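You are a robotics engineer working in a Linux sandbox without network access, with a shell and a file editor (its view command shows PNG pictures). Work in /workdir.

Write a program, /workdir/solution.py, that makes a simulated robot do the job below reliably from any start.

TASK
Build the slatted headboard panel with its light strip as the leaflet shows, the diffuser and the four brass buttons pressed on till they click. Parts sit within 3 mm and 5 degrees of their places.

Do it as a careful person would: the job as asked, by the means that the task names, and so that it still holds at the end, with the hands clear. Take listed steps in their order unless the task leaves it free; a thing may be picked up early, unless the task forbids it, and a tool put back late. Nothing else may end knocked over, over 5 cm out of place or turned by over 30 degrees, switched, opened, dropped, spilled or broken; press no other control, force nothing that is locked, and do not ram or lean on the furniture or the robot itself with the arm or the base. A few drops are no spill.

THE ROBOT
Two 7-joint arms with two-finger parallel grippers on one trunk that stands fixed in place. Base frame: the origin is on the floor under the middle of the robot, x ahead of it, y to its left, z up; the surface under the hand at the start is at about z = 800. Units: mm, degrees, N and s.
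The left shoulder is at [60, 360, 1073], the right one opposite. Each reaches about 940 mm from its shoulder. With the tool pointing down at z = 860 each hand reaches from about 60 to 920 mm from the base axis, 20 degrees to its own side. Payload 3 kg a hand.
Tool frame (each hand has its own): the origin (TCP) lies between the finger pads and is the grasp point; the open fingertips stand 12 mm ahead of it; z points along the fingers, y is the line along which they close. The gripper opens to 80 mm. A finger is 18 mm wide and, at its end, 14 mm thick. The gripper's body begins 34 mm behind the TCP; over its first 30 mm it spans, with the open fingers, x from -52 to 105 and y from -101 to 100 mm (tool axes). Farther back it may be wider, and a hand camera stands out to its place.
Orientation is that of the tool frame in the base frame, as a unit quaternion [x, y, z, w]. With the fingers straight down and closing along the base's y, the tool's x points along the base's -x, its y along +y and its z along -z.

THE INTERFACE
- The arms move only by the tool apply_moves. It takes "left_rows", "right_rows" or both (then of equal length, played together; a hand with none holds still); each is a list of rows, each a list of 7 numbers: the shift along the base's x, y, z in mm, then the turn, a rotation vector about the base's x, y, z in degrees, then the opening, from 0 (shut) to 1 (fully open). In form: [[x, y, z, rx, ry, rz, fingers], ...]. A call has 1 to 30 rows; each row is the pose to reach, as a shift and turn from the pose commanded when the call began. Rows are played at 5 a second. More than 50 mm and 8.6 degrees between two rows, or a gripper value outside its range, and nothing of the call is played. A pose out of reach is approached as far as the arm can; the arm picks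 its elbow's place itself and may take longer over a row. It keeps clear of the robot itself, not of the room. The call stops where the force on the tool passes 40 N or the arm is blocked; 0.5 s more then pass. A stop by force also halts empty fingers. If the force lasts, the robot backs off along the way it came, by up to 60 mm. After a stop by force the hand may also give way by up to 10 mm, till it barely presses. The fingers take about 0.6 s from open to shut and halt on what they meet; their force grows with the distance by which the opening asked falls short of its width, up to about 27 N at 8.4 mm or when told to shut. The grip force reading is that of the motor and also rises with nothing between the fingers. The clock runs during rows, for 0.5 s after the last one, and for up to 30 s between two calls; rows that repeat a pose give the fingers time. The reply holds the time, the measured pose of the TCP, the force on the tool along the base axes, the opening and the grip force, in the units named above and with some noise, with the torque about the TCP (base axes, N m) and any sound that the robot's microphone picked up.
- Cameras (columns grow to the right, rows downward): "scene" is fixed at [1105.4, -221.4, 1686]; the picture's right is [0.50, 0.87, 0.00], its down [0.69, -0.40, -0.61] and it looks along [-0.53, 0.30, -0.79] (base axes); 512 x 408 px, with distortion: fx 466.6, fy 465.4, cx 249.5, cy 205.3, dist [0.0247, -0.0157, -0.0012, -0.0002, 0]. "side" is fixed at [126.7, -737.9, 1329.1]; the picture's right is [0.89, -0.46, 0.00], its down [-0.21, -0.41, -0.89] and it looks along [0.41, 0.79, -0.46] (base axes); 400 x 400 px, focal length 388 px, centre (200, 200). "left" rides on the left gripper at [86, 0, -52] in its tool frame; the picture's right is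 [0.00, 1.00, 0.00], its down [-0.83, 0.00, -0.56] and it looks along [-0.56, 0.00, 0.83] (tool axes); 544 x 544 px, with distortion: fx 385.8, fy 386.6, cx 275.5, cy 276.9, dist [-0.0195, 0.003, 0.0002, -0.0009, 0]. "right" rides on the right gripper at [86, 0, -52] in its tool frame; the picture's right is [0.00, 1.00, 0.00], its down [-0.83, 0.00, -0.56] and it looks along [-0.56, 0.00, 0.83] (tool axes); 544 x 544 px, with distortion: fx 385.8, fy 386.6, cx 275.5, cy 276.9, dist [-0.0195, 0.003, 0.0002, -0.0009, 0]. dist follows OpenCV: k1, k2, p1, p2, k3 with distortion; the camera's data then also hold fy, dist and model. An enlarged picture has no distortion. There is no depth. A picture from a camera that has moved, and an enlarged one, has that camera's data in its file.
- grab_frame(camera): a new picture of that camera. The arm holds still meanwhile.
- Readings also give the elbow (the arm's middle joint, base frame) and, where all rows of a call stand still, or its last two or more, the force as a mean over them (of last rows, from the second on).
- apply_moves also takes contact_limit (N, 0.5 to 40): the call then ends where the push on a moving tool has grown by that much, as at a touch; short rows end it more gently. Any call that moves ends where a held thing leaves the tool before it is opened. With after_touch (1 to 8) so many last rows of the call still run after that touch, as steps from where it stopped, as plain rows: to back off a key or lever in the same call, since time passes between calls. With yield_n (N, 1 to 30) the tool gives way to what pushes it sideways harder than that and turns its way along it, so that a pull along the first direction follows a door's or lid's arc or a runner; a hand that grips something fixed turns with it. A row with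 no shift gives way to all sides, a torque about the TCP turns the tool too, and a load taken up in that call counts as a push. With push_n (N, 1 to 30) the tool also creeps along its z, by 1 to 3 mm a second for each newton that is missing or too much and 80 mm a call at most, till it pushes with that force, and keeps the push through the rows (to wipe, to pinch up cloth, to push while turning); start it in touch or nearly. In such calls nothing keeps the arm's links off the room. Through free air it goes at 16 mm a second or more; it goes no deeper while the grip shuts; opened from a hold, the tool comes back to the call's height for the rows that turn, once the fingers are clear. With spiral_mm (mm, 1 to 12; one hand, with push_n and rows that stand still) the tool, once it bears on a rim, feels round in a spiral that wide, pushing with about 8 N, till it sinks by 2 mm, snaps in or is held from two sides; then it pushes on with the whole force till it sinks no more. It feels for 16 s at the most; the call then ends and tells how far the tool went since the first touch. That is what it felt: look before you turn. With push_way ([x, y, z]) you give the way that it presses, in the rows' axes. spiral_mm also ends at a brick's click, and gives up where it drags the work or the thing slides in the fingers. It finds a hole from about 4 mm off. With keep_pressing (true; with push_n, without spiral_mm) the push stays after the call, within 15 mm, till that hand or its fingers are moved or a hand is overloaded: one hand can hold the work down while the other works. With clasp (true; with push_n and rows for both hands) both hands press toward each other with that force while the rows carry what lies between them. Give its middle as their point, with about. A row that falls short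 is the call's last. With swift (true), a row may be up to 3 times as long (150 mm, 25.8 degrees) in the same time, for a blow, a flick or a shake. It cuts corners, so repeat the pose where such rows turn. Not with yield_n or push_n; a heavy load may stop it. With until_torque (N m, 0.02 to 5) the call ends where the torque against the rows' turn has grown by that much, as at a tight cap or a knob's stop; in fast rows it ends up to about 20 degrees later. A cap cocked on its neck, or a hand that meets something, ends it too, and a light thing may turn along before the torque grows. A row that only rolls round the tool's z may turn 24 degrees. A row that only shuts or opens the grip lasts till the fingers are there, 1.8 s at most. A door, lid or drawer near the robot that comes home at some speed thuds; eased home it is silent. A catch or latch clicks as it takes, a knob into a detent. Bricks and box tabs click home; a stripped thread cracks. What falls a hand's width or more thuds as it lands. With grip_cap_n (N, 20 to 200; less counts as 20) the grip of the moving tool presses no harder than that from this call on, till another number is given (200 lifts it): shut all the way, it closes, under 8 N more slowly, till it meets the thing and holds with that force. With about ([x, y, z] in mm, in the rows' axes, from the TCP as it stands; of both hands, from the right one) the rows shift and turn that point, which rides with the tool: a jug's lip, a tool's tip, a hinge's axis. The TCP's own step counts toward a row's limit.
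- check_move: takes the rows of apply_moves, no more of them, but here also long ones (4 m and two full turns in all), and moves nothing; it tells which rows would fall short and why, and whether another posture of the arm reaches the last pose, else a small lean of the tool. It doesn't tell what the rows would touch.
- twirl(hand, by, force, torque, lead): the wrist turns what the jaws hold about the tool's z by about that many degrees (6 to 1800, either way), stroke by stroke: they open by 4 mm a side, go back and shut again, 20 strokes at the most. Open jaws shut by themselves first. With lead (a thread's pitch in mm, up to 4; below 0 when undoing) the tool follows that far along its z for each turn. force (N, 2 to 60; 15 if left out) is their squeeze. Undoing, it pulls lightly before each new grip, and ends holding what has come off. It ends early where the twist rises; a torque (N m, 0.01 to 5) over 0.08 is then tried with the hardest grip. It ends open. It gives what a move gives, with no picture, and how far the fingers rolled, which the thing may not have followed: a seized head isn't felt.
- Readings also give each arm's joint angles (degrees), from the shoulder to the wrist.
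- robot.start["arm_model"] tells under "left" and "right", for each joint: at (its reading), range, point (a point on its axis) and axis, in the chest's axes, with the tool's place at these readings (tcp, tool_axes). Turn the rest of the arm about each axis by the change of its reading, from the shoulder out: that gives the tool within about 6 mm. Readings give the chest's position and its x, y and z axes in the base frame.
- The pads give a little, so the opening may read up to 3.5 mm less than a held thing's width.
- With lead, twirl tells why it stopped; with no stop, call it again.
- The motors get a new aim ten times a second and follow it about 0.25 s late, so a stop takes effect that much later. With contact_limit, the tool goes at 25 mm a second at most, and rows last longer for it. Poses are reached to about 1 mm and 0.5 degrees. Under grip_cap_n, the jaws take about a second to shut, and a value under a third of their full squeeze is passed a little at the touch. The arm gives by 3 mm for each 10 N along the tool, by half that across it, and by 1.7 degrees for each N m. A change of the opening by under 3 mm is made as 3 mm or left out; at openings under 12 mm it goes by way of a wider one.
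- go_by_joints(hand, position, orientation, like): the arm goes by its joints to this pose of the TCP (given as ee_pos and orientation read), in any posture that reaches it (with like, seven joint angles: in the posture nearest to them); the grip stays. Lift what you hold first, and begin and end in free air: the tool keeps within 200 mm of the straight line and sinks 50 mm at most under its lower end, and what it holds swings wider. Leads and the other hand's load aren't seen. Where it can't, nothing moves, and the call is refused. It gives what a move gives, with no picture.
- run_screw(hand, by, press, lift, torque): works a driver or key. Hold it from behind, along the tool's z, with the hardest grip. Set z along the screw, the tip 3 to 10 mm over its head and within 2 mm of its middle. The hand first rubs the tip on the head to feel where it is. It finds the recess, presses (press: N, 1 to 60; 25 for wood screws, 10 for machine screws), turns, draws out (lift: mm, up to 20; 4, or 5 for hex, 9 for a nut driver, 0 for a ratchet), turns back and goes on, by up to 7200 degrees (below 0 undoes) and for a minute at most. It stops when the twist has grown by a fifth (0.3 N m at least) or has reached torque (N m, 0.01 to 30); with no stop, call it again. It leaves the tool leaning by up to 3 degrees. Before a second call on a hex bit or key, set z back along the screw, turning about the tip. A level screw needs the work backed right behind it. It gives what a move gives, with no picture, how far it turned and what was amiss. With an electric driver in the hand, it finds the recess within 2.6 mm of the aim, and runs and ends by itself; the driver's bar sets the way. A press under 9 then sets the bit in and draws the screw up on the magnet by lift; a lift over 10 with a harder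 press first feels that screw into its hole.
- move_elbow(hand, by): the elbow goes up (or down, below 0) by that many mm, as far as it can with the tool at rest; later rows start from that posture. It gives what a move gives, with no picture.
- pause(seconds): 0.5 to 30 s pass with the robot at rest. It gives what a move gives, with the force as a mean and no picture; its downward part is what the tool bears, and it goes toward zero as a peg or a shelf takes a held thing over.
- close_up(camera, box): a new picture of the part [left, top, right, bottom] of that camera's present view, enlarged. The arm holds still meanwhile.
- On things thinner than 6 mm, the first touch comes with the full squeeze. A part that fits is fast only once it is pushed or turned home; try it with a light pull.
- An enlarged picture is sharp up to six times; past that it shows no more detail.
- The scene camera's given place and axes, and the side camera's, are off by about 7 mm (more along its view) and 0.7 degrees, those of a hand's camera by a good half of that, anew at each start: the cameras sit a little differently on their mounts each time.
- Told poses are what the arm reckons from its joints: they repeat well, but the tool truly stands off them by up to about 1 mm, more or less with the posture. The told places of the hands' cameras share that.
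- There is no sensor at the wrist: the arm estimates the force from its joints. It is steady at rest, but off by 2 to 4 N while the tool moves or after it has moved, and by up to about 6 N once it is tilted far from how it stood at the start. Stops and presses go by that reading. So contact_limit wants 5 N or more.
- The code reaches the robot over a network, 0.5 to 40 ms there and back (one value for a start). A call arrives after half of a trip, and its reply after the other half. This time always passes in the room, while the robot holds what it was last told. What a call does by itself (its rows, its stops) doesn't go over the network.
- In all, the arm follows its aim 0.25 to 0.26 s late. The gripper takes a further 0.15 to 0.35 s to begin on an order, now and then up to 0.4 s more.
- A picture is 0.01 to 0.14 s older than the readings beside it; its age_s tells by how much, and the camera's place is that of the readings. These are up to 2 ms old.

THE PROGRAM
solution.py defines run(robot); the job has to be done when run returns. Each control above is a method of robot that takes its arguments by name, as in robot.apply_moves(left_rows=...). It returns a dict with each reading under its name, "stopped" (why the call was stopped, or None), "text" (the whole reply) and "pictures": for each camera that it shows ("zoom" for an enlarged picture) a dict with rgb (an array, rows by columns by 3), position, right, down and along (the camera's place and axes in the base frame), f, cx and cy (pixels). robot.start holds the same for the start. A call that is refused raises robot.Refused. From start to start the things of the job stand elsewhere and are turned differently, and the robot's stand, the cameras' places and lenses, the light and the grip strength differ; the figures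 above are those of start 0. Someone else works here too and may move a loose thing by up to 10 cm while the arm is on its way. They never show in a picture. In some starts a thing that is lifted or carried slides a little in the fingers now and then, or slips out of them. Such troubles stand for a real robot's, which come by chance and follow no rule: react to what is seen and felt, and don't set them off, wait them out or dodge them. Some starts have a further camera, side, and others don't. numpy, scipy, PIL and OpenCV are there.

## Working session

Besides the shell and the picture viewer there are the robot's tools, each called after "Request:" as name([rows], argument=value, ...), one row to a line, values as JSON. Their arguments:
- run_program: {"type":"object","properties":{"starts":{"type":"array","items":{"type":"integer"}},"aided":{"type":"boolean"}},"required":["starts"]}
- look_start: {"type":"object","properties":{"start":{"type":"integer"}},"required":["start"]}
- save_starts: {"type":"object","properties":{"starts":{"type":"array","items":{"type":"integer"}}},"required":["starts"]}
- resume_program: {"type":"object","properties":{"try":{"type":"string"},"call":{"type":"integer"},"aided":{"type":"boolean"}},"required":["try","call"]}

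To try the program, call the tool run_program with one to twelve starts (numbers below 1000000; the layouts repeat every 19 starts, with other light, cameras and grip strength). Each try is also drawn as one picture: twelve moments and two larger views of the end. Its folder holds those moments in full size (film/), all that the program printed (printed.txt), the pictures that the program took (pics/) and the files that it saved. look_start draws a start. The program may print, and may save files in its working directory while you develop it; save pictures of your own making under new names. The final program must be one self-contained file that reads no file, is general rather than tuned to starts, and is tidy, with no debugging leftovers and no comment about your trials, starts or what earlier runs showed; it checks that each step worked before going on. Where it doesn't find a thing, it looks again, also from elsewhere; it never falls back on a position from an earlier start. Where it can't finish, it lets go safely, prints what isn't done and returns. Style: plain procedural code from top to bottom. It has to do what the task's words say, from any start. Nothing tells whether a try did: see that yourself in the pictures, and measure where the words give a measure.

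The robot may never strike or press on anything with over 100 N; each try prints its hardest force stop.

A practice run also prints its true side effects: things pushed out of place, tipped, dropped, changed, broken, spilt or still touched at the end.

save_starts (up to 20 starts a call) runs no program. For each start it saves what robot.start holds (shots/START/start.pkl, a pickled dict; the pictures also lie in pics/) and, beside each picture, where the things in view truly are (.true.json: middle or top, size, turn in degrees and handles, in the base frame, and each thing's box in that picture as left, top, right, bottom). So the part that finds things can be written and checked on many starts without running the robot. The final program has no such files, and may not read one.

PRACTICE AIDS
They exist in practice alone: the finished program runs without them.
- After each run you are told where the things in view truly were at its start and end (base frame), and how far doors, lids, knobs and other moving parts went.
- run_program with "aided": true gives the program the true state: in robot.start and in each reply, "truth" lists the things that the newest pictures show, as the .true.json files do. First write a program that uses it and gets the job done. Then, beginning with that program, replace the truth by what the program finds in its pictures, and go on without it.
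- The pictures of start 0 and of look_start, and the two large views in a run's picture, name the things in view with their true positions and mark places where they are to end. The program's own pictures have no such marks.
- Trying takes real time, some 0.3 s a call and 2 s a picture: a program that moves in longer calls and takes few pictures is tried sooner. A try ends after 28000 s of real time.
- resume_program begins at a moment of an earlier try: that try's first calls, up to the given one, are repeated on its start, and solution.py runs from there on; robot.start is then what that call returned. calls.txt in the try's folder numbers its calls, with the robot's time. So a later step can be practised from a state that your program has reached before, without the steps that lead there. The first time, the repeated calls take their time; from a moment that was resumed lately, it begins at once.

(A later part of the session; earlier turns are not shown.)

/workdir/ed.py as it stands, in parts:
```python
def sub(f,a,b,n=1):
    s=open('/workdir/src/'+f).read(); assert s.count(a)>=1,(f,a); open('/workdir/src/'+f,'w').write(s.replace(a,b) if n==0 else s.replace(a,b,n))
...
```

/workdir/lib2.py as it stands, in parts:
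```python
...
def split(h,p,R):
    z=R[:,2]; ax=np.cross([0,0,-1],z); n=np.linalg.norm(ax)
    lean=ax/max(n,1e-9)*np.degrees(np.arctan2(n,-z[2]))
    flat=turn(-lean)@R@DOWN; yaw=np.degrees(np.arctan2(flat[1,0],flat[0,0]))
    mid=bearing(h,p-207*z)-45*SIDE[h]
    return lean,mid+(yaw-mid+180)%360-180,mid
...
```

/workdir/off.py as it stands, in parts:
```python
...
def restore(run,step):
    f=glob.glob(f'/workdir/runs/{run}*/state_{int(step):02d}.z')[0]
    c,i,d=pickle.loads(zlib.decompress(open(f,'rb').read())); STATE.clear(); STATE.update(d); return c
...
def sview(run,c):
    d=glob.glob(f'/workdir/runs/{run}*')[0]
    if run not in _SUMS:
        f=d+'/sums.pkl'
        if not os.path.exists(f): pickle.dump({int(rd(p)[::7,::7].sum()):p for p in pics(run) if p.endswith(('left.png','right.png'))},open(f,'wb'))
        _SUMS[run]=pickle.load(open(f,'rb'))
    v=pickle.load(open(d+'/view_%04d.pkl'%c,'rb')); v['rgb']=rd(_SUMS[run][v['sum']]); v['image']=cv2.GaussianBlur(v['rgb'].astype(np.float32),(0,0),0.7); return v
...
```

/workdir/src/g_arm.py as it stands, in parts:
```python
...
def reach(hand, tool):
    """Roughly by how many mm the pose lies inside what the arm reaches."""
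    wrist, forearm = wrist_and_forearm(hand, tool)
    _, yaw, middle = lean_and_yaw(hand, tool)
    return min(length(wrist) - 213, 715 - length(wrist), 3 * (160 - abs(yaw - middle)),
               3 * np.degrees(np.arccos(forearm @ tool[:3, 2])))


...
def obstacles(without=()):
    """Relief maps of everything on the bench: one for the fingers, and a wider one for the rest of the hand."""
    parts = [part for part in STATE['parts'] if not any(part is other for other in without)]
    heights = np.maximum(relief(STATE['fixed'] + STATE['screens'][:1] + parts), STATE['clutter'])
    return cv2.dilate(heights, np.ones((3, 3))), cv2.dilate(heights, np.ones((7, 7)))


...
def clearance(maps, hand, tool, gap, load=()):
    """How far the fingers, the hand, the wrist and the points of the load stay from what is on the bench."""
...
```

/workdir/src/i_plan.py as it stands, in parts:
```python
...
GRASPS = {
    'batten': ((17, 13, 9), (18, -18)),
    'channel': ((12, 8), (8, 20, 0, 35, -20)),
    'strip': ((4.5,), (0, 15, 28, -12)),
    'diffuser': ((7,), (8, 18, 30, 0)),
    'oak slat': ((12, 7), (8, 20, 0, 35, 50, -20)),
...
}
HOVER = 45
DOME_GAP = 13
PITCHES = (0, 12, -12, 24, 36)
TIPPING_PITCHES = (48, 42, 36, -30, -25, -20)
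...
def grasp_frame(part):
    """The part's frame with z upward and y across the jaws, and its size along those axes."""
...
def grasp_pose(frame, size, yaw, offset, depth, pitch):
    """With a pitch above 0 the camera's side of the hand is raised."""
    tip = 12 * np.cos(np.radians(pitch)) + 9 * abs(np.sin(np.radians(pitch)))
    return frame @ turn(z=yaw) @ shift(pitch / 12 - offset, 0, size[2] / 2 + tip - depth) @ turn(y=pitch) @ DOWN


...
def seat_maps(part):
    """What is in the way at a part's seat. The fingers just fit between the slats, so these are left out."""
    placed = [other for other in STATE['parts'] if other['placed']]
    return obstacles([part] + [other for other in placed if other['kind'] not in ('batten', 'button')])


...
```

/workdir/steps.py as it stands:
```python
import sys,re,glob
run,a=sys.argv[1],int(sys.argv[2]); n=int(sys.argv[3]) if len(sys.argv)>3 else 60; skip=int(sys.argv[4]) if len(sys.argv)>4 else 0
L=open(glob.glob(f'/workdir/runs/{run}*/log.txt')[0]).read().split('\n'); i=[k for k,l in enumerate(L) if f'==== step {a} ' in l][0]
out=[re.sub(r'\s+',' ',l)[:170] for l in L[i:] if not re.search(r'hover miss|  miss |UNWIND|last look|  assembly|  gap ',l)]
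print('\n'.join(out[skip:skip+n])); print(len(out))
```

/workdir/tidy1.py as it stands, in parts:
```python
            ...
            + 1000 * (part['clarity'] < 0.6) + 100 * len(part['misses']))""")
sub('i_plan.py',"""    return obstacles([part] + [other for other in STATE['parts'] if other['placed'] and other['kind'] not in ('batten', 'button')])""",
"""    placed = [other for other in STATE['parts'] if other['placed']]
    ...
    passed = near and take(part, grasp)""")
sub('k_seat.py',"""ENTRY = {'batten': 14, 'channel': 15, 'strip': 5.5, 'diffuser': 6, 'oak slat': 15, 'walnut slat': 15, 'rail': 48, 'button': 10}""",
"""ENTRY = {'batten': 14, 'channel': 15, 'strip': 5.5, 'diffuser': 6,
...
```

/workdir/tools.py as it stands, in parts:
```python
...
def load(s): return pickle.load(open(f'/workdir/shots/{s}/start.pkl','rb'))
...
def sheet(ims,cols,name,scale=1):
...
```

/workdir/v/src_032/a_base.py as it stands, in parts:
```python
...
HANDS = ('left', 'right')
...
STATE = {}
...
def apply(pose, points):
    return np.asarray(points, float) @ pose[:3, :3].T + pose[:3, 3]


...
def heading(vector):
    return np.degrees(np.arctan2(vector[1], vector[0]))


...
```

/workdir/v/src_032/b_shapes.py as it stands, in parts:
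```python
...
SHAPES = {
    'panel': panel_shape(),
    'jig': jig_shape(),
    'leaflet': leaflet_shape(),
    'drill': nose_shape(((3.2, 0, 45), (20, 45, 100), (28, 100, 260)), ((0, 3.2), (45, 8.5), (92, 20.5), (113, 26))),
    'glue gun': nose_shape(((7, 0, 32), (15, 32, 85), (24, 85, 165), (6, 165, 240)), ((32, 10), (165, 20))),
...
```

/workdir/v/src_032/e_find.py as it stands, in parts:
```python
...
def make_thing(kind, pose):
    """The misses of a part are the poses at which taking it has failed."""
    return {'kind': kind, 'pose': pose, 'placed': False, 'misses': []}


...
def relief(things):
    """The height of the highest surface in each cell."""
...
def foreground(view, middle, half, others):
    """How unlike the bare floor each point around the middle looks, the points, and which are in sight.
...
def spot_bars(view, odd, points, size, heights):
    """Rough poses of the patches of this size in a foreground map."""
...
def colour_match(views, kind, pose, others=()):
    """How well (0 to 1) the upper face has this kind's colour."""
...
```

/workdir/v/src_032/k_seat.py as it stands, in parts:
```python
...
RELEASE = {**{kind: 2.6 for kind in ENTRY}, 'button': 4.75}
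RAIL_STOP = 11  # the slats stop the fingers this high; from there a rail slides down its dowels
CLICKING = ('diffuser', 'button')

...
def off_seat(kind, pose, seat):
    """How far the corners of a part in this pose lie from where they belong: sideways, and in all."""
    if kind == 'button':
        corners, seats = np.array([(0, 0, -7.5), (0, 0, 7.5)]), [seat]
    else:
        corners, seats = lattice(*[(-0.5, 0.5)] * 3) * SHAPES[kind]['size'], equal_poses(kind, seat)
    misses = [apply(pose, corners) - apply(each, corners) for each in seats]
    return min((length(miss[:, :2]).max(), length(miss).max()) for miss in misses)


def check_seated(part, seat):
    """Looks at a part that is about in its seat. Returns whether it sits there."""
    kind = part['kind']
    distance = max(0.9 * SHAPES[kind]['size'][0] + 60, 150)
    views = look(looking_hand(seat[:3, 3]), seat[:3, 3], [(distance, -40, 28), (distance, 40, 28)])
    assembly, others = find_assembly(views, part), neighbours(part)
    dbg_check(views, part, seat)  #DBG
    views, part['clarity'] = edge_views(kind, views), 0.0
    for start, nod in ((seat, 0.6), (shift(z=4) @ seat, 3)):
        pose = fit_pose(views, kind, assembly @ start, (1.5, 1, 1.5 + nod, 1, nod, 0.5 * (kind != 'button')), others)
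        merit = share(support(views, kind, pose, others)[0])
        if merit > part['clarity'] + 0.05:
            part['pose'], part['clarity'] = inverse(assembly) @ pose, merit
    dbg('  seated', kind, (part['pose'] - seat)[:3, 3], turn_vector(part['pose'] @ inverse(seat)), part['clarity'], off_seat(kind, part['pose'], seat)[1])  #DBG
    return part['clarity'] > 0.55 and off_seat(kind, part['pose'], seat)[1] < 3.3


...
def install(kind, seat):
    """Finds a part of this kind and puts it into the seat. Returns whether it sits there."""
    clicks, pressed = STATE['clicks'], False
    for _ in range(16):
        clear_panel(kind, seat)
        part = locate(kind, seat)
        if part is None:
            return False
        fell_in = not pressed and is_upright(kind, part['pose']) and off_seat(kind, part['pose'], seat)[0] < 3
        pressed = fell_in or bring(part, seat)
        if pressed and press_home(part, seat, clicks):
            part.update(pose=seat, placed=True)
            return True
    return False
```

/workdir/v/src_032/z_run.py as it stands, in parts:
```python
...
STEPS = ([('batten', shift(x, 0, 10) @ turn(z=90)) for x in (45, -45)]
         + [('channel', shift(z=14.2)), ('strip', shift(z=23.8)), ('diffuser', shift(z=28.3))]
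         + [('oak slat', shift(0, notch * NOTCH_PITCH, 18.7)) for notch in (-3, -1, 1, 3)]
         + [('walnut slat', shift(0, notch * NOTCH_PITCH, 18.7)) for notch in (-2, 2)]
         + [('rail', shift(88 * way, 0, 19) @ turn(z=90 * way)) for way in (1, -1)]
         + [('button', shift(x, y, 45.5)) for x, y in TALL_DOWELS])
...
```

```bash
cd /workdir; export OMP_NUM_THREADS=1; cat > p7.py <<'E'
from ed import *
sub('k_seat.py','''    """How far the corners of a part in this pose lie from where they belong: sideways, and in all."""''','''    """How far the corners of a part lie from where they belong: sideways, and in all. Nothing sinks into its seat."""''')
sub('k_seat.py',"    misses = [apply(pose, corners) - apply(each, corners) for each in seats]\n","    misses = [np.maximum(apply(pose, corners) - apply(each, corners), (-np.inf, -np.inf, 0)) for each in seats]\n")
sub('k_seat.py',"off_seat(kind, part['pose'], seat)[1] < 3.3","off_seat(kind, part['pose'], seat)[1] < 2.5 + SHAPES[kind]['size'][0] / 200")
sub('k_seat.py',"off_seat(kind, part['pose'], seat)[0] < 3\n","off_seat(kind, part['pose'], seat)[0] < 5\n")
E
python p7.py; python steps.py 032_start153 11 45; python steps.py 032_start147 1 25;
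```

```text
[324] ==== step 11 rail cpu 179
[328] inspect rail [ -28.3 -309.5 7.5] yaw 0.0 tilt 0.1 clarity 0.93
[330] pick rail right cost 0.85 leeway 16 hold [-40. -0. 19.] pitch 0.0 fix [ 0.87 -0.33 -0.42] 0.16 support 0.93 118
[336] aside rail [ -30. -300. 7.] 0.0
[338] hold change [-0.27 -0.03 0.09] [-0.15 0.1 0.09] merit 0.68 20
[339] lowered [0.61 0.15 0.11] [-0.2, 1.3, -0.7] True
[346] inspect rail [ -30.4 -299.4 7.3] yaw 0.2 tilt 0.2 clarity 0.93
[348] pick rail right cost 0.49 leeway 16 hold [-40. 0. 19.] pitch 0.0 fix [ 0.77 -0.47 0.07] 0.3 support 0.93 118
[354] aside rail [ -30. -300. 7.] 0.0
[356] hold change [0.32 0.06 0.14] [-0.03 0.17 0.03] merit 0.71 20
[357] lowered [-0. 0.23 1.14] [-0.1, -2.6, -3.5] True
[363] inspect rail [ -31.3 -299.1 7.6] yaw 0.2 tilt 0.5 clarity 0.94
[365] pick rail right cost 0.49 leeway 16 hold [-40. 0. 19.] pitch 0.0 fix [ 0.29 -0.5 -0.56] 0.35 support 0.93 118
[371] aside rail [ -30. -300. 7.] 0.0
[373] hold change [0.36 0.24 0.27] [-0.08 0.31 0.52] merit 0.69 20
[374] lowered [-0.27 -0.09 0.09] [0.8, 0.9, -3.3] True
[380] inspect rail [ -30.8 -299.8 7.2] yaw 0.2 tilt 0.1 clarity 0.94
[382] pick rail right cost 0.49 leeway 16 hold [-40. -0. 19.] pitch 0.0 fix [ 0.93 -0.49 -0.42] 0.25 support 0.93 118
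[388] aside rail [ -30. -300. 7.] 0.0
[392] hold change [-0.59 0.05 0.51] [-0.1 0.15 0.02] merit 0.68 20
[393] lowered [-0.2 -0. 0.7] [-2.0, -1.0, 1.8] True
[399] inspect rail [ -30.6 -299.3 7.3] yaw 0.2 tilt 0.2 clarity 0.93
[401] pick rail right cost 0.49 leeway 16 hold [-40. 0. 19.] pitch 0.0 fix [ 0.49 -0.32 -0.18] 0.21 support 0.93 118
[407] aside rail [ -30. -300. 7.] 0.0
[409] hold change [-0.18 -0.01 0.13] [0.11 0.12 0.04] merit 0.68 20
[410] lowered [-0.19 0.17 0.46] [1.8, -3.1, -2.0] True
[416] inspect rail [ -30.7 -299.6 7.7] yaw -0.1 tilt 0.1 clarity 0.93
[418] pick rail right cost 0.49 leeway 16 hold [-40. -0. 19.] pitch 0.0 fix [ 0.89 -0.32 -0.51] 0.35 support 0.93 118
[426] hold change [-1.09 -0.62 -0.24] [ 0.07 0.37 -0.04] merit 0.73 20
[432] lowered [ 0.26 -0.19 -1.42] [-0.3, -0.1, -1.9] False
[438] seated rail [-0.17 -0.79 0.11] [-0. -0.45 0.07] 0.95 0.96
[438] ==== step 12 rail cpu 287
[442] inspect rail [ -80.9 -381.2 7.6] yaw -0.1 tilt 0.2 clarity 0.96
[444] pick rail right cost 0.71 leeway 16 hold [-40. 0. 19.] pitch 0.0 fix [-0.08 -0.37 -0.87] 0.11 support 0.96 119
[451] POOR ROUTE right 8.08 [ -41. -382. 130.] [ -41. -532. 130.]
[454] hold change [-0.25 0.82 0.01] [-0.25 -0.12 0.02] merit 0.79 1.2
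[458] lowered [ 0.46 0.06 -0.64] [-0.2, -1.9, -3.2] False
[464] seated rail [1.08 0.53 0.1 ] [ 0.03 -0.59 0.03] 0.97 1.48
[464] ==== step 13 button cpu 301
[468] inspect button [ 144.9 -248.3 -14.8] yaw -0.0 tilt 0.6 clarity 0.83
[470] pick button right cost 9.36 leeway 16 hold [ 1.13 0. 10.11] pitch 11.94 fix [ 0.53 -0.2 -0.16] 0.0 support 0.53 44
[478] hold change [-0.08 -0.81 -0.9 ] [ 0.02 -1.49 -0. ] merit 0.87 1.2
[483] lowered [0.63 0.5 1.31] [-1.5, -0.5, 4.6] False
[489] SOUND ['heard: snap']
[489] press 16 0.03 [1.5, -0.6, -0.9]
84
[71] ==== step 1 batten cpu 112
[75] inspect batten [ -28.3 -253. -1.3] yaw 0.0 tilt 0.2 clarity 0.78
[77] pick batten right cost 11.79 leeway 9 hold [-18. -0. 9.] pitch 0.0 fix [0.01 0.79 0.16] 0.4 support 0.69 430
[80] TAKE FAILED [ 0.34 -1.16 -11.08]
[88] inspect batten [ -28.2 -253. -1.7] yaw 0.1 tilt 0.5 clarity 0.77
[90] pick batten right cost 12.14 leeway 9 hold [-18. 0. 9.] pitch 0.0 fix [-0.2 -0.34 0.11] 0.41 support 0.72 423
[93] TAKE FAILED [ -0.6 -0.49 -30.32]
[98] inspect batten [ -28.3 -253.4 -1.7] yaw 0.0 tilt 0.4 clarity 0.77
[100] pick batten right cost 16.24 leeway 4 hold [18. -0. 9.] pitch 0.0 fix [-0.19 0.6 0.59] 0.23 support 0.71 392
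[108] SHORT right [-45. 17. 56.] 7.46 0.29 ['stopped in row 15 (right hand): the held thing left the tool; the commanded pose is now the measured one'] [22.0, 12.4, 21.2,
[108] LOST batten [-45.6 0.12 53.44] 0.0
[114] scan 16 bat(-35,-17,10|0.73)
[118] inspect batten [-35.3 -17.7 10.6] yaw 77.2 tilt 0.1 clarity 0.73
[120] pick batten right cost 0.15 leeway 16 hold [-18. 0. 5.] pitch 0.0 fix [-0.08 -0.21 0.17] 0.13 support 0.72 404
[128] hold change [ 0.23 -0.25 0.87] [ 0.21 0.02 -0.36] merit 0.71 20
[134] lowered [0.22 0.2 0.61] [-1.3, 0.4, 6.7] False
[140] seated batten [ 0.19 0.61 -0.26] [ 0.24 -1.03 0.1 ] 0.72 1.39
[140] ==== step 2 channel cpu 163
[145] inspect channel [-97.6 460.1 -2.5] yaw 59.4 tilt 9.2 clarity 0.72
[147] pick channel left cost 2.27 leeway 16 hold [-8. 0. 9.] pitch 0.0 fix [ 0.48 -0.04 -0.55] 0.51 support 0.84 182
[157] hold change [ 0.43 -0.77 -1.09] [ 0.13 0.17 -0.17] merit 0.82 1.2
[161] lowered [-0.05 0.13 0.46] [-0.3, 0.8, 5.3] False
[167] seated channel [-0.17 -0.45 0.02] [-1.51 -0.15 -0.18] 0.84 1.08
[167] ==== step 3 strip cpu 172
[171] inspect strip [-158.4 87.6 -5.1] yaw 90.0 tilt 0.4 clarity 0.93
115
```

```bash
cd /workdir; python steps.py 032_start146 0 200 | grep -n "step 2" ; python steps.py 032_start146 2 50; grep -n "scan" runs/032_start146/log.txt | head -4 | cut -c1-330; python steps.py 032_start151 4 16;  python steps.py 032_start140 1 16
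```

```text
13:[101] ==== step 2 channel cpu 148
[101] ==== step 2 channel cpu 148
[105] inspect channel [ 215.4 -427.7 -13. ] yaw -1.2 tilt 89.8 clarity 0.46
[109] GONE channel [ 215.4 -427.72 -13.01]
[113] scan 14 
[117] scan 14 
[121] scan 15 cha(205,-448,-13|0.50)
[125] GONE channel [ 205.1 -448.05 -13.89]
[129] scan 14 
[133] scan 15 cha(153,162,2|0.46)
[137] scan 15 cha(207,-460,-11|0.47)
[142] scan 15 dif(-157,-87,-7|0.70) oak(-107,274,2|0.91) oak(-56,274,1|0.88) wal(45,275,2|0.87) oak(-5,274,1|0.84) oak(174,322,-10|0.85) wal(-158,274,2|0.81)
[147] GONE channel [ 207.56 -460.58 -11.44]
[151] scan 14 
[155] scan 14 dif(-158,-88,-7|0.87)
[159] scan 15 cha(221,-452,-14|0.49)
[163] GONE channel [ 221.34 -452.88 -14.18]
[167] scan 14 
[171] scan 14 
[175] scan 15 cha(215,-422,-13|0.47)
[179] scan 15 oak(-107,274,2|0.70) oak(-56,274,1|0.70) wal(45,275,2|0.70) oak(-5,274,1|0.70) oak(174,322,-10|0.70) wal(-158,274,2|0.70) dif(-157,-87,-7|0.92) cha(228,-425
[183] GONE channel [ 228.2 -425.14 -15.42]
[189] scan 14 
[193] scan 14 oak(-5,275,2|0.94) oak(-107,276,1|0.91) oak(175,323,-10|0.87) wal(46,275,1|0.89) oak(-56,276,1|0.84)
[197] scan 15 cha(211,-460,-15|0.46)
[201] GONE channel [ 211.22 -460.3 -15.2 ]
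[205] scan 15 cha(207,-445,-14|0.46)
[209] scan 15 
[213] scan 15 cha(204,-445,-6|0.51)
[217] scan 15 dif(-158,-87,-7|0.96) oak(-55,276,0|0.94) oak(-107,276,1|0.93) wal(45,276,1|0.91) oak(-5,275,1|0.87) wal(-158,276,1|0.83) oak(175,322,-10|0.77)
[221] GONE channel [ 204.75 -445.49 -6.99]
[225] scan 14 
[229] scan 14 
[233] scan 15 cha(231,-454,-14|0.46)
[237] GONE channel [ 231.99 -454.92 -14.81]
[241] scan 14 
[245] scan 14 
[249] scan 15 cha(213,-450,-14|0.48)
[254] scan 15 dif(-158,-87,-7|0.70) oak(-107,274,2|0.89) oak(-56,274,1|0.88) oak(-5,275,2|0.88) oak(174,321,-10|0.87) wal(45,274,1|0.87) wal(-158,274,1|0.85)
[259] GONE channel [ 213.74 -450.73 -14.05]
[263] scan 14 
[267] scan 15 dif(-158,-88,-7|0.88) cha(123,150,5|0.46)
[271] scan 15 cha(217,-451,-15|0.47)
[275] GONE channel [ 217.34 -451.84 -15.17]
[279] scan 15 cha(206,-448,-16|0.46)
[283] scan 15 
[287] scan 15 cha(208,-447,-14|0.48)
[293] scan 15 oak(-107,274,2|0.70) oak(-56,274,1|0.70) wal(-158,274,1|0.70) dif(-158,-88,-7|0.70) oak(-5,275,2|0.87) oak(174,322,-10|0.87) wal(45,275,1|0.83) cha(34,460,-
[297] inspect channel [ 34.3 460.7 -5.3] yaw 20.0 tilt 14.8 clarity 0.80
[299] pick channel left cost 1.54 leeway 16 hold [-8. -0. 9.] pitch 0.0 fix [ 0.08 -0.1 0.07] 0.47 support 0.83 220
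[307] hold change [-0.15 -0.66 -0.18] [-0.29 0.46 0.17] merit 0.8 1.2
150
4:[24] scan 7 oak(-108,274,1|0.93) oak(-56,274,1|0.93) oak(-5,274,1|0.85) wal(45,275,1|0.86) oak(174,321,-10|0.83) wal(-158,274,1|0.83) str(-132,105,2|0.46)
7:[43] scan 16 rai(-27,-371,8|0.94) dif(-157,-87,-7|0.92) rai(-27,-310,8|0.91) bat(-27,-200,0|0.89) bat(-27,-252,0|0.88) but(117,-432,-4|0.79) but(10,-481,-17|0.87) but(-130,-481,-16|0.83) but(-129,-424,-4|0.87)
8:[47] scan 16 str(-158,88,-5|0.95)
36:[113] scan 14 
[198] ==== step 4 diffuser cpu 227
[202] inspect diffuser [-158. -88.2 -6.4] yaw 90.0 tilt 0.1 clarity 0.89
[205] pick diffuser left cost 9.51 leeway 16 hold [-18. 0. 9.5] pitch 0.0 fix [-0.25 -0.3 -0.45] 0.17 support 0.99 76
[215] hold change [ 1.23 -0.4 0.37] [-0.09 -1.26 0.31] merit 0.75 1.2
[222] lowered [0.28 0.14 3.35] [-1.7, -0.6, -1.5] True
[223] FELT [2.12 0.02 2.84] [-0.4, 3.4, 4.8] ['first touch: [1.5, -0.5, -0.1]']
[224] NOT IN 3.01
[229] hold change [-0.13 0.62 -2.57] [-0.2 0.76 -0.48] merit 0.88 1.2
[235] lowered [0.81 0.2 0.68] [0.3, 0.3, -1.2] True
[241] SOUND ['heard: snap']
[241] press 16 0.21 [1.2, 2.1, -3.1]
[242] ==== step 5 oak slat cpu 231
[246] inspect oak slat [ -5.7 274.9 2. ] yaw 90.0 tilt 1.2 clarity 0.86
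[248] pick oak slat left cost 1.74 leeway 16 hold [-8. 0. 13.5] pitch 0.0 fix [-0.06 -0.6 -0.04] 0.2 support 0.93 75
[256] hold change [-0.48 -0.53 0.12] [ 0.11 -0.05 -0.05] merit 0.83 1.2
[260] lowered [-0.57 -0.42 0.38] [-1.4, -0.3, 3.1] False
101
[72] ==== step 1 batten cpu 129
[76] inspect batten [ -67.2 -241.8 -2.3] yaw 178.5 tilt 0.3 clarity 0.81
[78] pick batten right cost 0.4 leeway 16 hold [-18. -0. 5.] pitch 0.0 fix [0.35 0.55 1.04] 0.15 support 0.73 407
[86] hold change [ 1.27 -0.44 -0.22] [-0.15 -0.03 0.05] merit 0.77 1.2
[90] lowered [ 0.33 -0.59 11.23] [-0.4, -0.1, -0.5] True
[91] FELT [-2.44 -2.59 0.71] [9.5, 9.9, 5.9] ['first touch: [-2.6, -2.1, 0.1]']
[95] SHORT right [-45. -18. 56.] 7.97 1.37 [] [39.5, 20.3, -5.4, 123.0, 2.8, 37.1, -57.2] 110.72
[100] seated batten [-0.85 -1.08 -0.01] [ 0.05 -0.65 0.01] 0.74 1.49
[100] ==== step 2 channel cpu 135
[105] inspect channel [-131. 422.1 -2.6] yaw 150.4 tilt 0.6 clarity 0.74
[107] pick channel left cost 1.81 leeway 16 hold [-8. -0. 9.] pitch 0.0 fix [-0.03 0. 0.53] 0.26 support 0.89 178
[114] SHORT left [-8. -0. 60.] 409.31 26.74 ['stopped in row 3 (left hand): the held thing left the tool; the commanded pose is now the measured one'] [36.8, -14.7, -40.6
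[114] LOST channel [-119.86 386.04 90.95] 0.0
[120] scan 15 cha(-127,438,-2|0.73)
[124] inspect channel [-127.1 438.2 -2.8] yaw 141.5 tilt 2.3 clarity 0.76
[126] pick channel left cost 2.91 leeway 16 hold [-8. 0. 9.] pitch 0.0 fix [ 0.54 -0.25 0.39] 0.17 support 0.86 179
112
```

```bash
cd /workdir; export OMP_NUM_THREADS=1; cat > t45.py <<'E'
from off import *
import sys
rows=[]
for f in sorted(glob.glob('runs/0[123]*/state_00.z')):
    run=f.split('/')[1]
    try: restore(run+'/',0) 
    except Exception as e:
        try: restore(run,0)
        except Exception: continue
    if len(STATE['screens'])<3 or 'clutter' not in STATE: continue
    L=STATE['screens'][0]['pose']; out=[]
    STATE['parts']=[]
    for kind,seat in STEPS:
        part=make_thing(kind,seat)
        if kind in('rail','button','batten','strip') or seat[1,3]==108:
            maps=seat_maps(part); best=-99
            fr,size=grasp_frame(part)
            for yaw in (0,180) if kind!='button' else range(0,360,30):
                t=grasp_pose(fr,size,yaw,GRASPS[kind][1][0],GRASPS[kind][0][0],0)
                for h in HANDS:
                    if reach(h,t)>10:
                        STATE['fixed0']=STATE['fixed']
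                        m=(np.full_like(maps[0],-99),maps[1])
                        best=max(best,clearance(m,h,t,size[1]+4))
            out.append(round(best))
        part['placed']=True; STATE['parts'].append(part)
    print(run,int(run.split('start')[1])%19,L[:2,3].round(),round(heading(L[:,0]),1),out)
E
python t45.py | awk '{print}' | sort -k2 -n | cut -c1-120
```

```text
Traceback (most recent call last):
  File "/workdir/t45.py", line 10, in <module>
    if len(STATE['screens'])<3 or 'clutter' not in STATE: continue
           ~~~~~^^^^^^^^^^^
KeyError: 'screens'
```

```bash
cd /workdir; export OMP_NUM_THREADS=1; sed -i "s/len(STATE\['screens'\])<3/len(STATE.get('screens',()))<3/" t45.py; python t45.py | sort -k2 -n | cut -c1-120
```

```text
019_start76 0 [163. -17.] -0.8 [46, 29, 63, 29, 35, 35, 43, 43, 43, 43]
028_start133 0 [163. -17.] -0.8 [46, 29, 63, 29, 35, 35, 43, 43, 43, 43]
032_start152 0 [163. -16.] -0.8 [46, 29, 63, 29, 35, 35, 43, 43, 43, 43]
016_start58 1 [141.   1.] -0.1 [46, 29, 63, 29, 6, 35, 43, 43, 43, 43]
028_start134 1 [140.   2.] -0.3 [46, 29, 63, 29, 6, 35, 43, 43, 43, 43]
032_start153 1 [140.   1.] -0.1 [46, 29, 63, 29, 6, 35, 43, 43, 43, 43]
015_start59 2 [171.   2.] 0.8 [46, 29, 63, 29, 35, 35, 43, 43, 43, 43]
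016_start78 2 [171.   2.] 0.8 [46, 29, 63, 29, 35, 35, 43, 43, 43, 43]
028_start135 2 [171.   2.] 0.8 [46, 29, 63, 29, 35, 35, 43, 43, 43, 43]
032_start154 2 [171.   2.] 0.8 [46, 29, 63, 29, 35, 35, 43, 43, 43, 43]
019_start79 3 [166.  17.] 3.7 [46, 29, 63, 29, 35, 35, 43, 43, 43, 43]
028_start136 3 [166.  18.] 3.4 [46, 29, 63, 29, 35, 35, 43, 43, 43, 43]
032_start155 3 [167.  16.] 4.0 [46, 29, 63, 29, 35, 35, 43, 43, 43, 43]
019_start80 4 [143.  13.] -0.3 [46, 29, 63, 29, 13, 35, 43, 43, 43, 43]
028_start137 4 [144.  13.] -0.3 [46, 29, 63, 29, 13, 35, 43, 43, 43, 43]
016_start62 5 [157.   1.] 3.7 [46, 29, 63, 29, 35, 35, 43, 43, 43, 43]
019_start81 5 [157.   1.] 3.6 [46, 29, 63, 29, 34, 35, 43, 43, 43, 43]
028_start138 5 [157.   1.] 3.7 [46, 29, 63, 29, 35, 35, 43, 43, 43, 43]
016_start63 6 [167.  17.] 0.4 [46, 29, 63, 29, 35, 35, 43, 43, 43, 43]
019_start82 6 [166.  19.] 0.1 [46, 29, 63, 29, 35, 35, 43, 43, 43, 43]
021_start120 6 [166.  20.] 0.2 [46, 29, 63, 29, 35, 35, 43, 43, 43, 43]
028_start139 6 [166.  19.] 0.3 [46, 29, 63, 29, 35, 35, 43, 43, 43, 43]
019_start83 7 [153.  -4.] -1.6 [46, 29, 63, 29, 27, 35, 43, 43, 43, 43]
021_start121 7 [153.  -3.] -1.8 [46, 29, 63, 29, 27, 35, 43, 43, 43, 43]
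028_start140 7 [152.  -4.] -1.6 [46, 29, 63, 29, 27, 35, 43, 43, 43, 43]
032_start140 7 [153.  -4.] -1.7 [46, 29, 63, 29, 27, 35, 43, 43, 43, 43]
016_start65 8 [141.   2.] -0.4 [46, 29, 63, 29, 6, 35, 43, 43, 43, 43]
021_start122 8 [141.   2.] -0.2 [46, 29, 63, 29, 6, 35, 43, 43, 43, 43]
028_start141 8 [141.   2.] -0.2 [46, 29, 63, 29, 6, 35, 43, 43, 43, 43]
016_start66 9 [162. -28.] 2.4 [46, 29, 63, 29, 35, 35, 43, 43, 43, 43]
019_start85 9 [157.  71.] 2.5 [46, 29, 63, 29, 35, 35, 43, 43, 43, 43]
021_start123 9 [157.  71.] 2.7 [46, 29, 63, 29, 35, 35, 43, 43, 43, 43]
028_start142 9 [157.  71.] 2.5 [46, 29, 63, 29, 35, 35, 43, 43, 43, 43]
016_start67 10 [158.  21.] 4.4 [46, 29, 63, 29, 35, 35, 43, 43, 43, 43]
021_start124 10 [158.  21.] 4.5 [46, 29, 63, 29, 35, 35, 43, 43, 43, 43]
028_start143 10 [158.  20.] 4.6 [46, 29, 63, 29, 35, 35, 43, 43, 43, 43]
016_start68 11 [160.  -6.] 2.7 [46, 29, 63, 29, 35, 35, 43, 43, 43, 43]
021_start125 11 [161.  -6.] 2.6 [46, 29, 63, 29, 35, 35, 43, 43, 43, 43]
028_start144 11 [160.  -5.] 2.3 [46, 29, 63, 29, 35, 35, 43, 43, 43, 43]
016_start69 12 [123. -24.] 0.0 [25, 29, 63, 29, -22, 35, 43, 43, 43, 43]
019_start88 12 [178.  61.] 0.7 [46, 29, 63, 29, 35, 35, 43, 43, 43, 43]
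021_start126 12 [177.  62.] 0.6 [46, 29, 63, 29, 35, 35, 43, 43, 43, 43]
032_start145 12 [178.  61.] 0.6 [46, 29, 63, 29, 35, 35, 43, 43, 43, 43]
016_start70 13 [167.   1.] -1.0 [46, 29, 63, 29, 35, 35, 43, 43, 43, 43]
021_start127 13 [166.   0.] -0.9 [46, 29, 63, 29, 35, 35, 43, 43, 43, 43]
032_start146 13 [167.   0.] -1.0 [46, 29, 63, 29, 35, 35, 43, 43, 43, 43]
016_start71 14 [140.  -1.] -0.0 [46, 29, 63, 29, 6, 35, 43, 43, 43, 43]
021_start128 14 [141.   1.] -0.2 [46, 29, 63, 29, 6, 35, 43, 43, 43, 43]
032_start147 14 [141.   1.] -0.2 [46, 29, 63, 29, 6, 35, 43, 43, 43, 43]
019_start91 15 [176.  -4.] 0.0 [46, 29, 63, 29, 35, 35, 43, 43, 43, 43]
021_start129 15 [175.  -5.] 0.1 [46, 29, 63, 29, 35, 35, 43, 43, 43, 43]
032_start148 15 [176.  -5.] -0.0 [46, 29, 63, 29, 35, 35, 43, 43, 43, 43]
019_start92 16 [158.  10.] -1.9 [46, 29, 63, 29, 35, 35, 43, 43, 43, 43]
021_start130 16 [158.   9.] -1.9 [46, 29, 63, 29, 35, 35, 43, 43, 43, 43]
032_start149 16 [158.   9.] -1.9 [46, 29, 63, 29, 35, 35, 43, 43, 43, 43]
019_start93 17 [149. -15.] -1.4 [46, 29, 63, 29, 20, 35, 43, 43, 43, 43]
020_start93 17 [149. -15.] -1.4 [46, 29, 63, 29, 20, 35, 43, 43, 43, 43]
032_start150 17 [149. -14.] -1.5 [46, 29, 63, 29, 20, 35, 43, 43, 43, 43]
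016_start75 18 [172.  -3.] -2.2 [46, 29, 63, 29, 35, 35, 43, 43, 43, 43]
019_start94 18 [174.  46.] -2.3 [46, 29, 63, 29, 35, 35, 43, 43, 43, 43]
021_start132 18 [174.  45.] -2.4 [46, 29, 63, 29, 35, 35, 43, 43, 43, 43]
032_start151 18 [175.  45.] -2.3 [46, 29, 63, 29, 35, 35, 43, 43, 43, 43]
```

```bash
cd /workdir; export OMP_NUM_THREADS=1; cat > p7.py <<'E'
from ed import *
sub('k_seat.py',"RAIL_STOP = 11  # the slats stop the fingers this high; from there a rail slides down its dowels\n","")
sub('i_plan.py',"HOVER = 45\n","HOVER = 45\nRAIL_STOP = 11  # the slats stop the fingers this high; from there a rail slides down its dowels\n")
sub('i_plan.py',"""    return obstacles([part] + [other for other in placed if other['kind'] not in ('batten', 'button')])""",
"""    maps = obstacles([part] + [other for other in placed if other['kind'] not in ('batten', 'button')])
    return [heights - RAIL_STOP * (part['kind'] == 'rail') for heights in maps]""")
E
python p7.py; awk '$1>=76 && $1<=104' runs/032_start147/stops.txt | cut -c1-200;  awk '$1>=76 && $1<=104' runs/032_start147/joints.txt; grep -n "scan" runs/032_start147/log.txt | head -3 | cut -c1-330; grep -h "TAKE FAILED" runs/0[123]*/log.txt | wc -l; grep "TAKE FAILED" runs/0[123]*/log.txt | cut -c6-90 | tail -40; python sv2.py 032_start147:77 032_start147:90 032_start147:100
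```

```text
80 {'contact_limit': 10} stopped in row 9 (right hand): the force on the tool changed by as much as was asked; the commanded pose now lies on the row's line, as far along as the tool got
93 {'contact_limit': 10} stopped in row 6 (right hand): the force on the tool changed by as much as was asked; the commanded pose now lies on the row's line, as far along as the tool got
76 right 99 -30 -94 149 -50 40 -134 -10 -253 53
78 right 99 -30 -94 149 -50 40 -134 -10 -253 53
79 right 100 -29 -94 149 -50 40 -133 -10 -252 53
80 right 110 -30 -107 148 -55 36 -129 -10 -251 19
81 right 96 -29 -90 149 -48 41 -134 -10 -252 65
82 right 83 -35 -73 148 -44 52 -136 -11 -252 130
84 right 7 -41 -2 147 -2 76 -41 -91 -318 303
85 right 7 -40 -2 147 -3 76 -42 -91 -318 303
87 right -4 -43 20 146 15 77 30 -112 -217 302
89 right -7 -5 20 159 6 26 8 -46 -253 53
91 right -7 -5 20 159 6 26 8 -46 -253 52
92 right -7 -5 20 159 5 25 9 -46 -253 52
93 right -7 -2 20 159 2 22 11 -46 -254 38
94 right -6 -11 20 159 8 31 7 -46 -254 82
95 right -3 -43 19 147 14 77 30 -113 -217 302
97 right 8 -41 -3 147 -4 75 -40 -90 -320 302
99 right 3 0 8 153 1 27 11 -10 -253 52
101 right 3 0 8 153 1 27 11 -10 -254 52
102 right 3 0 8 153 1 27 11 -10 -254 52
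103 right 4 8 7 153 -3 19 14 -11 -252 9
104 right 4 8 7 153 -3 19 14 -11 -252 8
4:[23] scan 8 oak(-107,274,2|0.89) oak(-56,275,2|0.89) wal(-158,275,2|0.82) oak(174,328,-4|0.78) wal(45,275,1|0.78) cha(-97,460,-4|0.76) oak(-5,275,1|0.74) str(-160,87,-6|0.72)
7:[43] scan 16 rai(-28,-371,7|0.94) rai(-28,-310,7|0.86) bat(-28,-199,-2|0.80) bat(-28,-253,-1|0.76) but(-12,-436,-5|0.82) but(51,-422,-3|0.84) but(93,-447,-6|0.74) but(-116,-483,-18|0.73)
8:[47] scan 17 dif(-157,-87,-6|0.96)
20
016_start66/log.txt:[464]   TAKE FAILED [-0.28  0.19  0.22]
016_start67/log.txt:[81]   TAKE FAILED [  0.43   0.46 -29.12]
016_start69/log.txt:[325]   TAKE FAILED [-0.01 -0.04 -0.13]
016_start69/log.txt:[337]   TAKE FAILED [ 0.31 -0.14  0.49]
016_start69/log.txt:[439]   TAKE FAILED [ 0.47  0.25 -0.01]
016_start69/log.txt:[485]   TAKE FAILED [ 0.16 -0.34  0.06]
016_start69/log.txt:[527]   TAKE FAILED [0.03 0.37 0.28]
016_start69/log.txt:[541]   TAKE FAILED [-0.64  0.09 -0.38]
021_start120/log.txt:[331]   TAKE FAILED [ -0.     0.54 -25.21]
021_start120/log.txt:[341]   TAKE FAILED [-0.59  0.67 -5.83]
021_start120/log.txt:[549]   TAKE FAILED [  0.14   1.19 -43.24]
021_start120/log.txt:[559]   TAKE FAILED [ -0.13   1.21 -43.56]
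021_start120/log.txt:[569]   TAKE FAILED [-0.26  0.3  -5.56]
021_start123/log.txt:[362]   TAKE FAILED [ 0.12  0.28 -0.3 ]
021_start123/log.txt:[678]   TAKE FAILED [ 1.28  0.49 -3.2 ]
021_start124/log.txt:[193]   TAKE FAILED [0.17 0.23 0.41]
021_start129/log.txt:[731]   TAKE FAILED [-0.65  0.27  0.09]
021_start132/log.txt:[184]   TAKE FAILED [-0.   -0.41 -0.42]
032_start147/log.txt:[80]   TAKE FAILED [  0.34  -1.16 -11.08]
032_start147/log.txt:[93]   TAKE FAILED [ -0.6   -0.49 -30.32]
```

View /workdir/v/a.png

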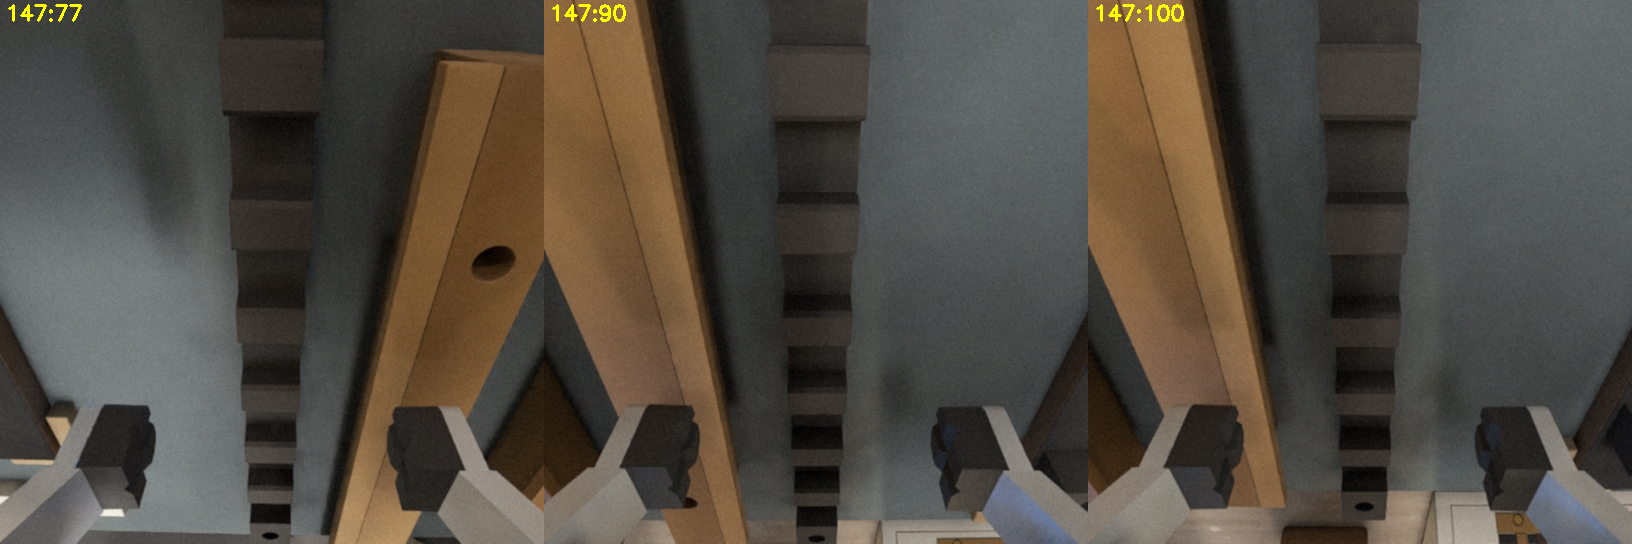

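```bash
cd /workdir; export OMP_NUM_THREADS=1; cat > t46.py <<'E'
from off import *
import sys
run=sys.argv[1]; restore(run,0); ims=[]
for call in map(int,sys.argv[2:]):
    c=pickle.load(open(f'runs/{run}/stock_{call:04d}.pkl','rb')); V=[sview(run,n) for n in c['views']]
    for v in V:
        odd,pts,seen=foreground(v,c['middle'],c['half'],[*STATE['screens'],*c['sure']])
        ims+=[v['rgb'],cv2.resize(np.dstack([odd*255]*3).astype(np.uint8),(544,544))]
        H=relief([*STATE['fixed'],*c['sure']])
        print(call,[(p[:2,3].round(),round(heading(p[:,0])),round(float(colour_match([v],'channel',p)),2)) for p in spot_bars(v,odd,pts,SHAPES['channel']['size'],H)])
sheet(ims,4,'v/a.png')
E
ls runs/032_start146/stock_* | head -20 | xargs -n1 basename | tr '\n' ' '; python t46.py 032_start146 24 142 293
```

```text
stock_0024.pkl stock_0043.pkl stock_0047.pkl stock_0051.pkl stock_0079.pkl stock_0105.pkl stock_0109.pkl stock_0113.pkl stock_0117.pkl stock_0121.pkl stock_0125.pkl stock_0129.pkl stock_0133.pkl stock_0137.pkl stock_0142.pkl stock_0147.pkl stock_0151.pkl stock_0155.pkl stock_0159.pkl stock_0163.pkl 24 [(array([-103.,  279.]), 90, 0.01), (array([-51., 279.]), 90, 0.01), (array([ -0., 277.]), 90, 0.0), (array([ 52., 281.]), 90, 0.01), (array([182., 325.]), 66, 0.0), (array([-154.,  285.]), 93, 0.27), (array([223., 561.]), 123, 0.04), (array([269., 530.]), 108, 0.06), (array([107.,  89.]), 96, 0.2), (array([-77., 267.]), 60, 0.12), (array([-27., 289.]), 120, 0.11), (array([-129.,  287.]), 120, 0.14)]
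24 [(array([-105.,  274.]), 90, 0.01), (array([-53., 274.]), 90, 0.0), (array([-157.,  274.]), 90, 0.65), (array([ -2., 274.]), 90, 0.0), (array([ 50., 274.]), 90, 0.02), (array([182., 322.]), 66, 0.0), (array([249., 529.]), 108, 0.06), (array([269., 527.]), 108, 0.06), (array([-34., 156.]), 174, 0.37), (array([-95.,  93.]), 96, 0.41), (array([102.,  92.]), 90, 0.25), (array([-131.,  258.]), 57, 0.22)]
142 [(array([ -0., 277.]), 90, 0.0), (array([-103.,  279.]), 90, 0.01), (array([-53., 277.]), 90, 0.0), (array([ 52., 277.]), 90, 0.02), (array([178., 325.]), 63, 0.0), (array([-156.,  293.]), 93, 0.32), (array([240., 555.]), 147, 0.05), (array([240., 532.]), 144, 0.05), (array([-27., 289.]), 120, 0.13), (array([-77., 269.]), 60, 0.15), (array([-129.,  285.]), 120, 0.16), (array([107.,  89.]), 96, 0.21)]
142 [(array([-157.,  274.]), 90, 0.64), (array([-105.,  274.]), 90, 0.01), (array([-53., 274.]), 90, 0.0), (array([ -0., 274.]), 90, 0.0), (array([ 50., 274.]), 90, 0.02), (array([182., 322.]), 66, 0.0), (array([257., 525.]), 108, 0.06), (array([-95.,  95.]), 93, 0.36), (array([234., 533.]), 114, 0.06), (array([278., 525.]), 102, 0.07), (array([102.,  92.]), 90, 0.25), (array([-132.,  119.]), 48, 0.29)]
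293 [(array([177., 322.]), 63, 0.0), (array([ 50., 471.]), 16, 0.8), (array([136., 233.]), 72, 0.12), (array([ 15., 303.]), 45, 0.21), (array([-26., 473.]), 171, 0.42), (array([158., 226.]), 96, 0.28), (array([210., 590.]), 147, 0.06), (array([116., 231.]), 57, 0.15), (array([ 49., 392.]), 93, 0.34), (array([  5., 319.]), 24, 0.23)]
293 [(array([176., 321.]), 63, 0.0), (array([ 53., 298.]), 90, 0.07), (array([149., 224.]), 87, 0.31), (array([-11., 340.]), 6, 0.09), (array([ 35., 278.]), 66, 0.1), (array([ 27., 314.]), 132, 0.15), (array([-17., 300.]), 66, 0.04), (array([ 92., 485.]), 18, 0.65), (array([331., 438.]), 90, 0.1), (array([129., 240.]), 65, 0.13), (array([331., 335.]), 90, 0.47), (array([ 11., 395.]), 78, 0.34)]
```

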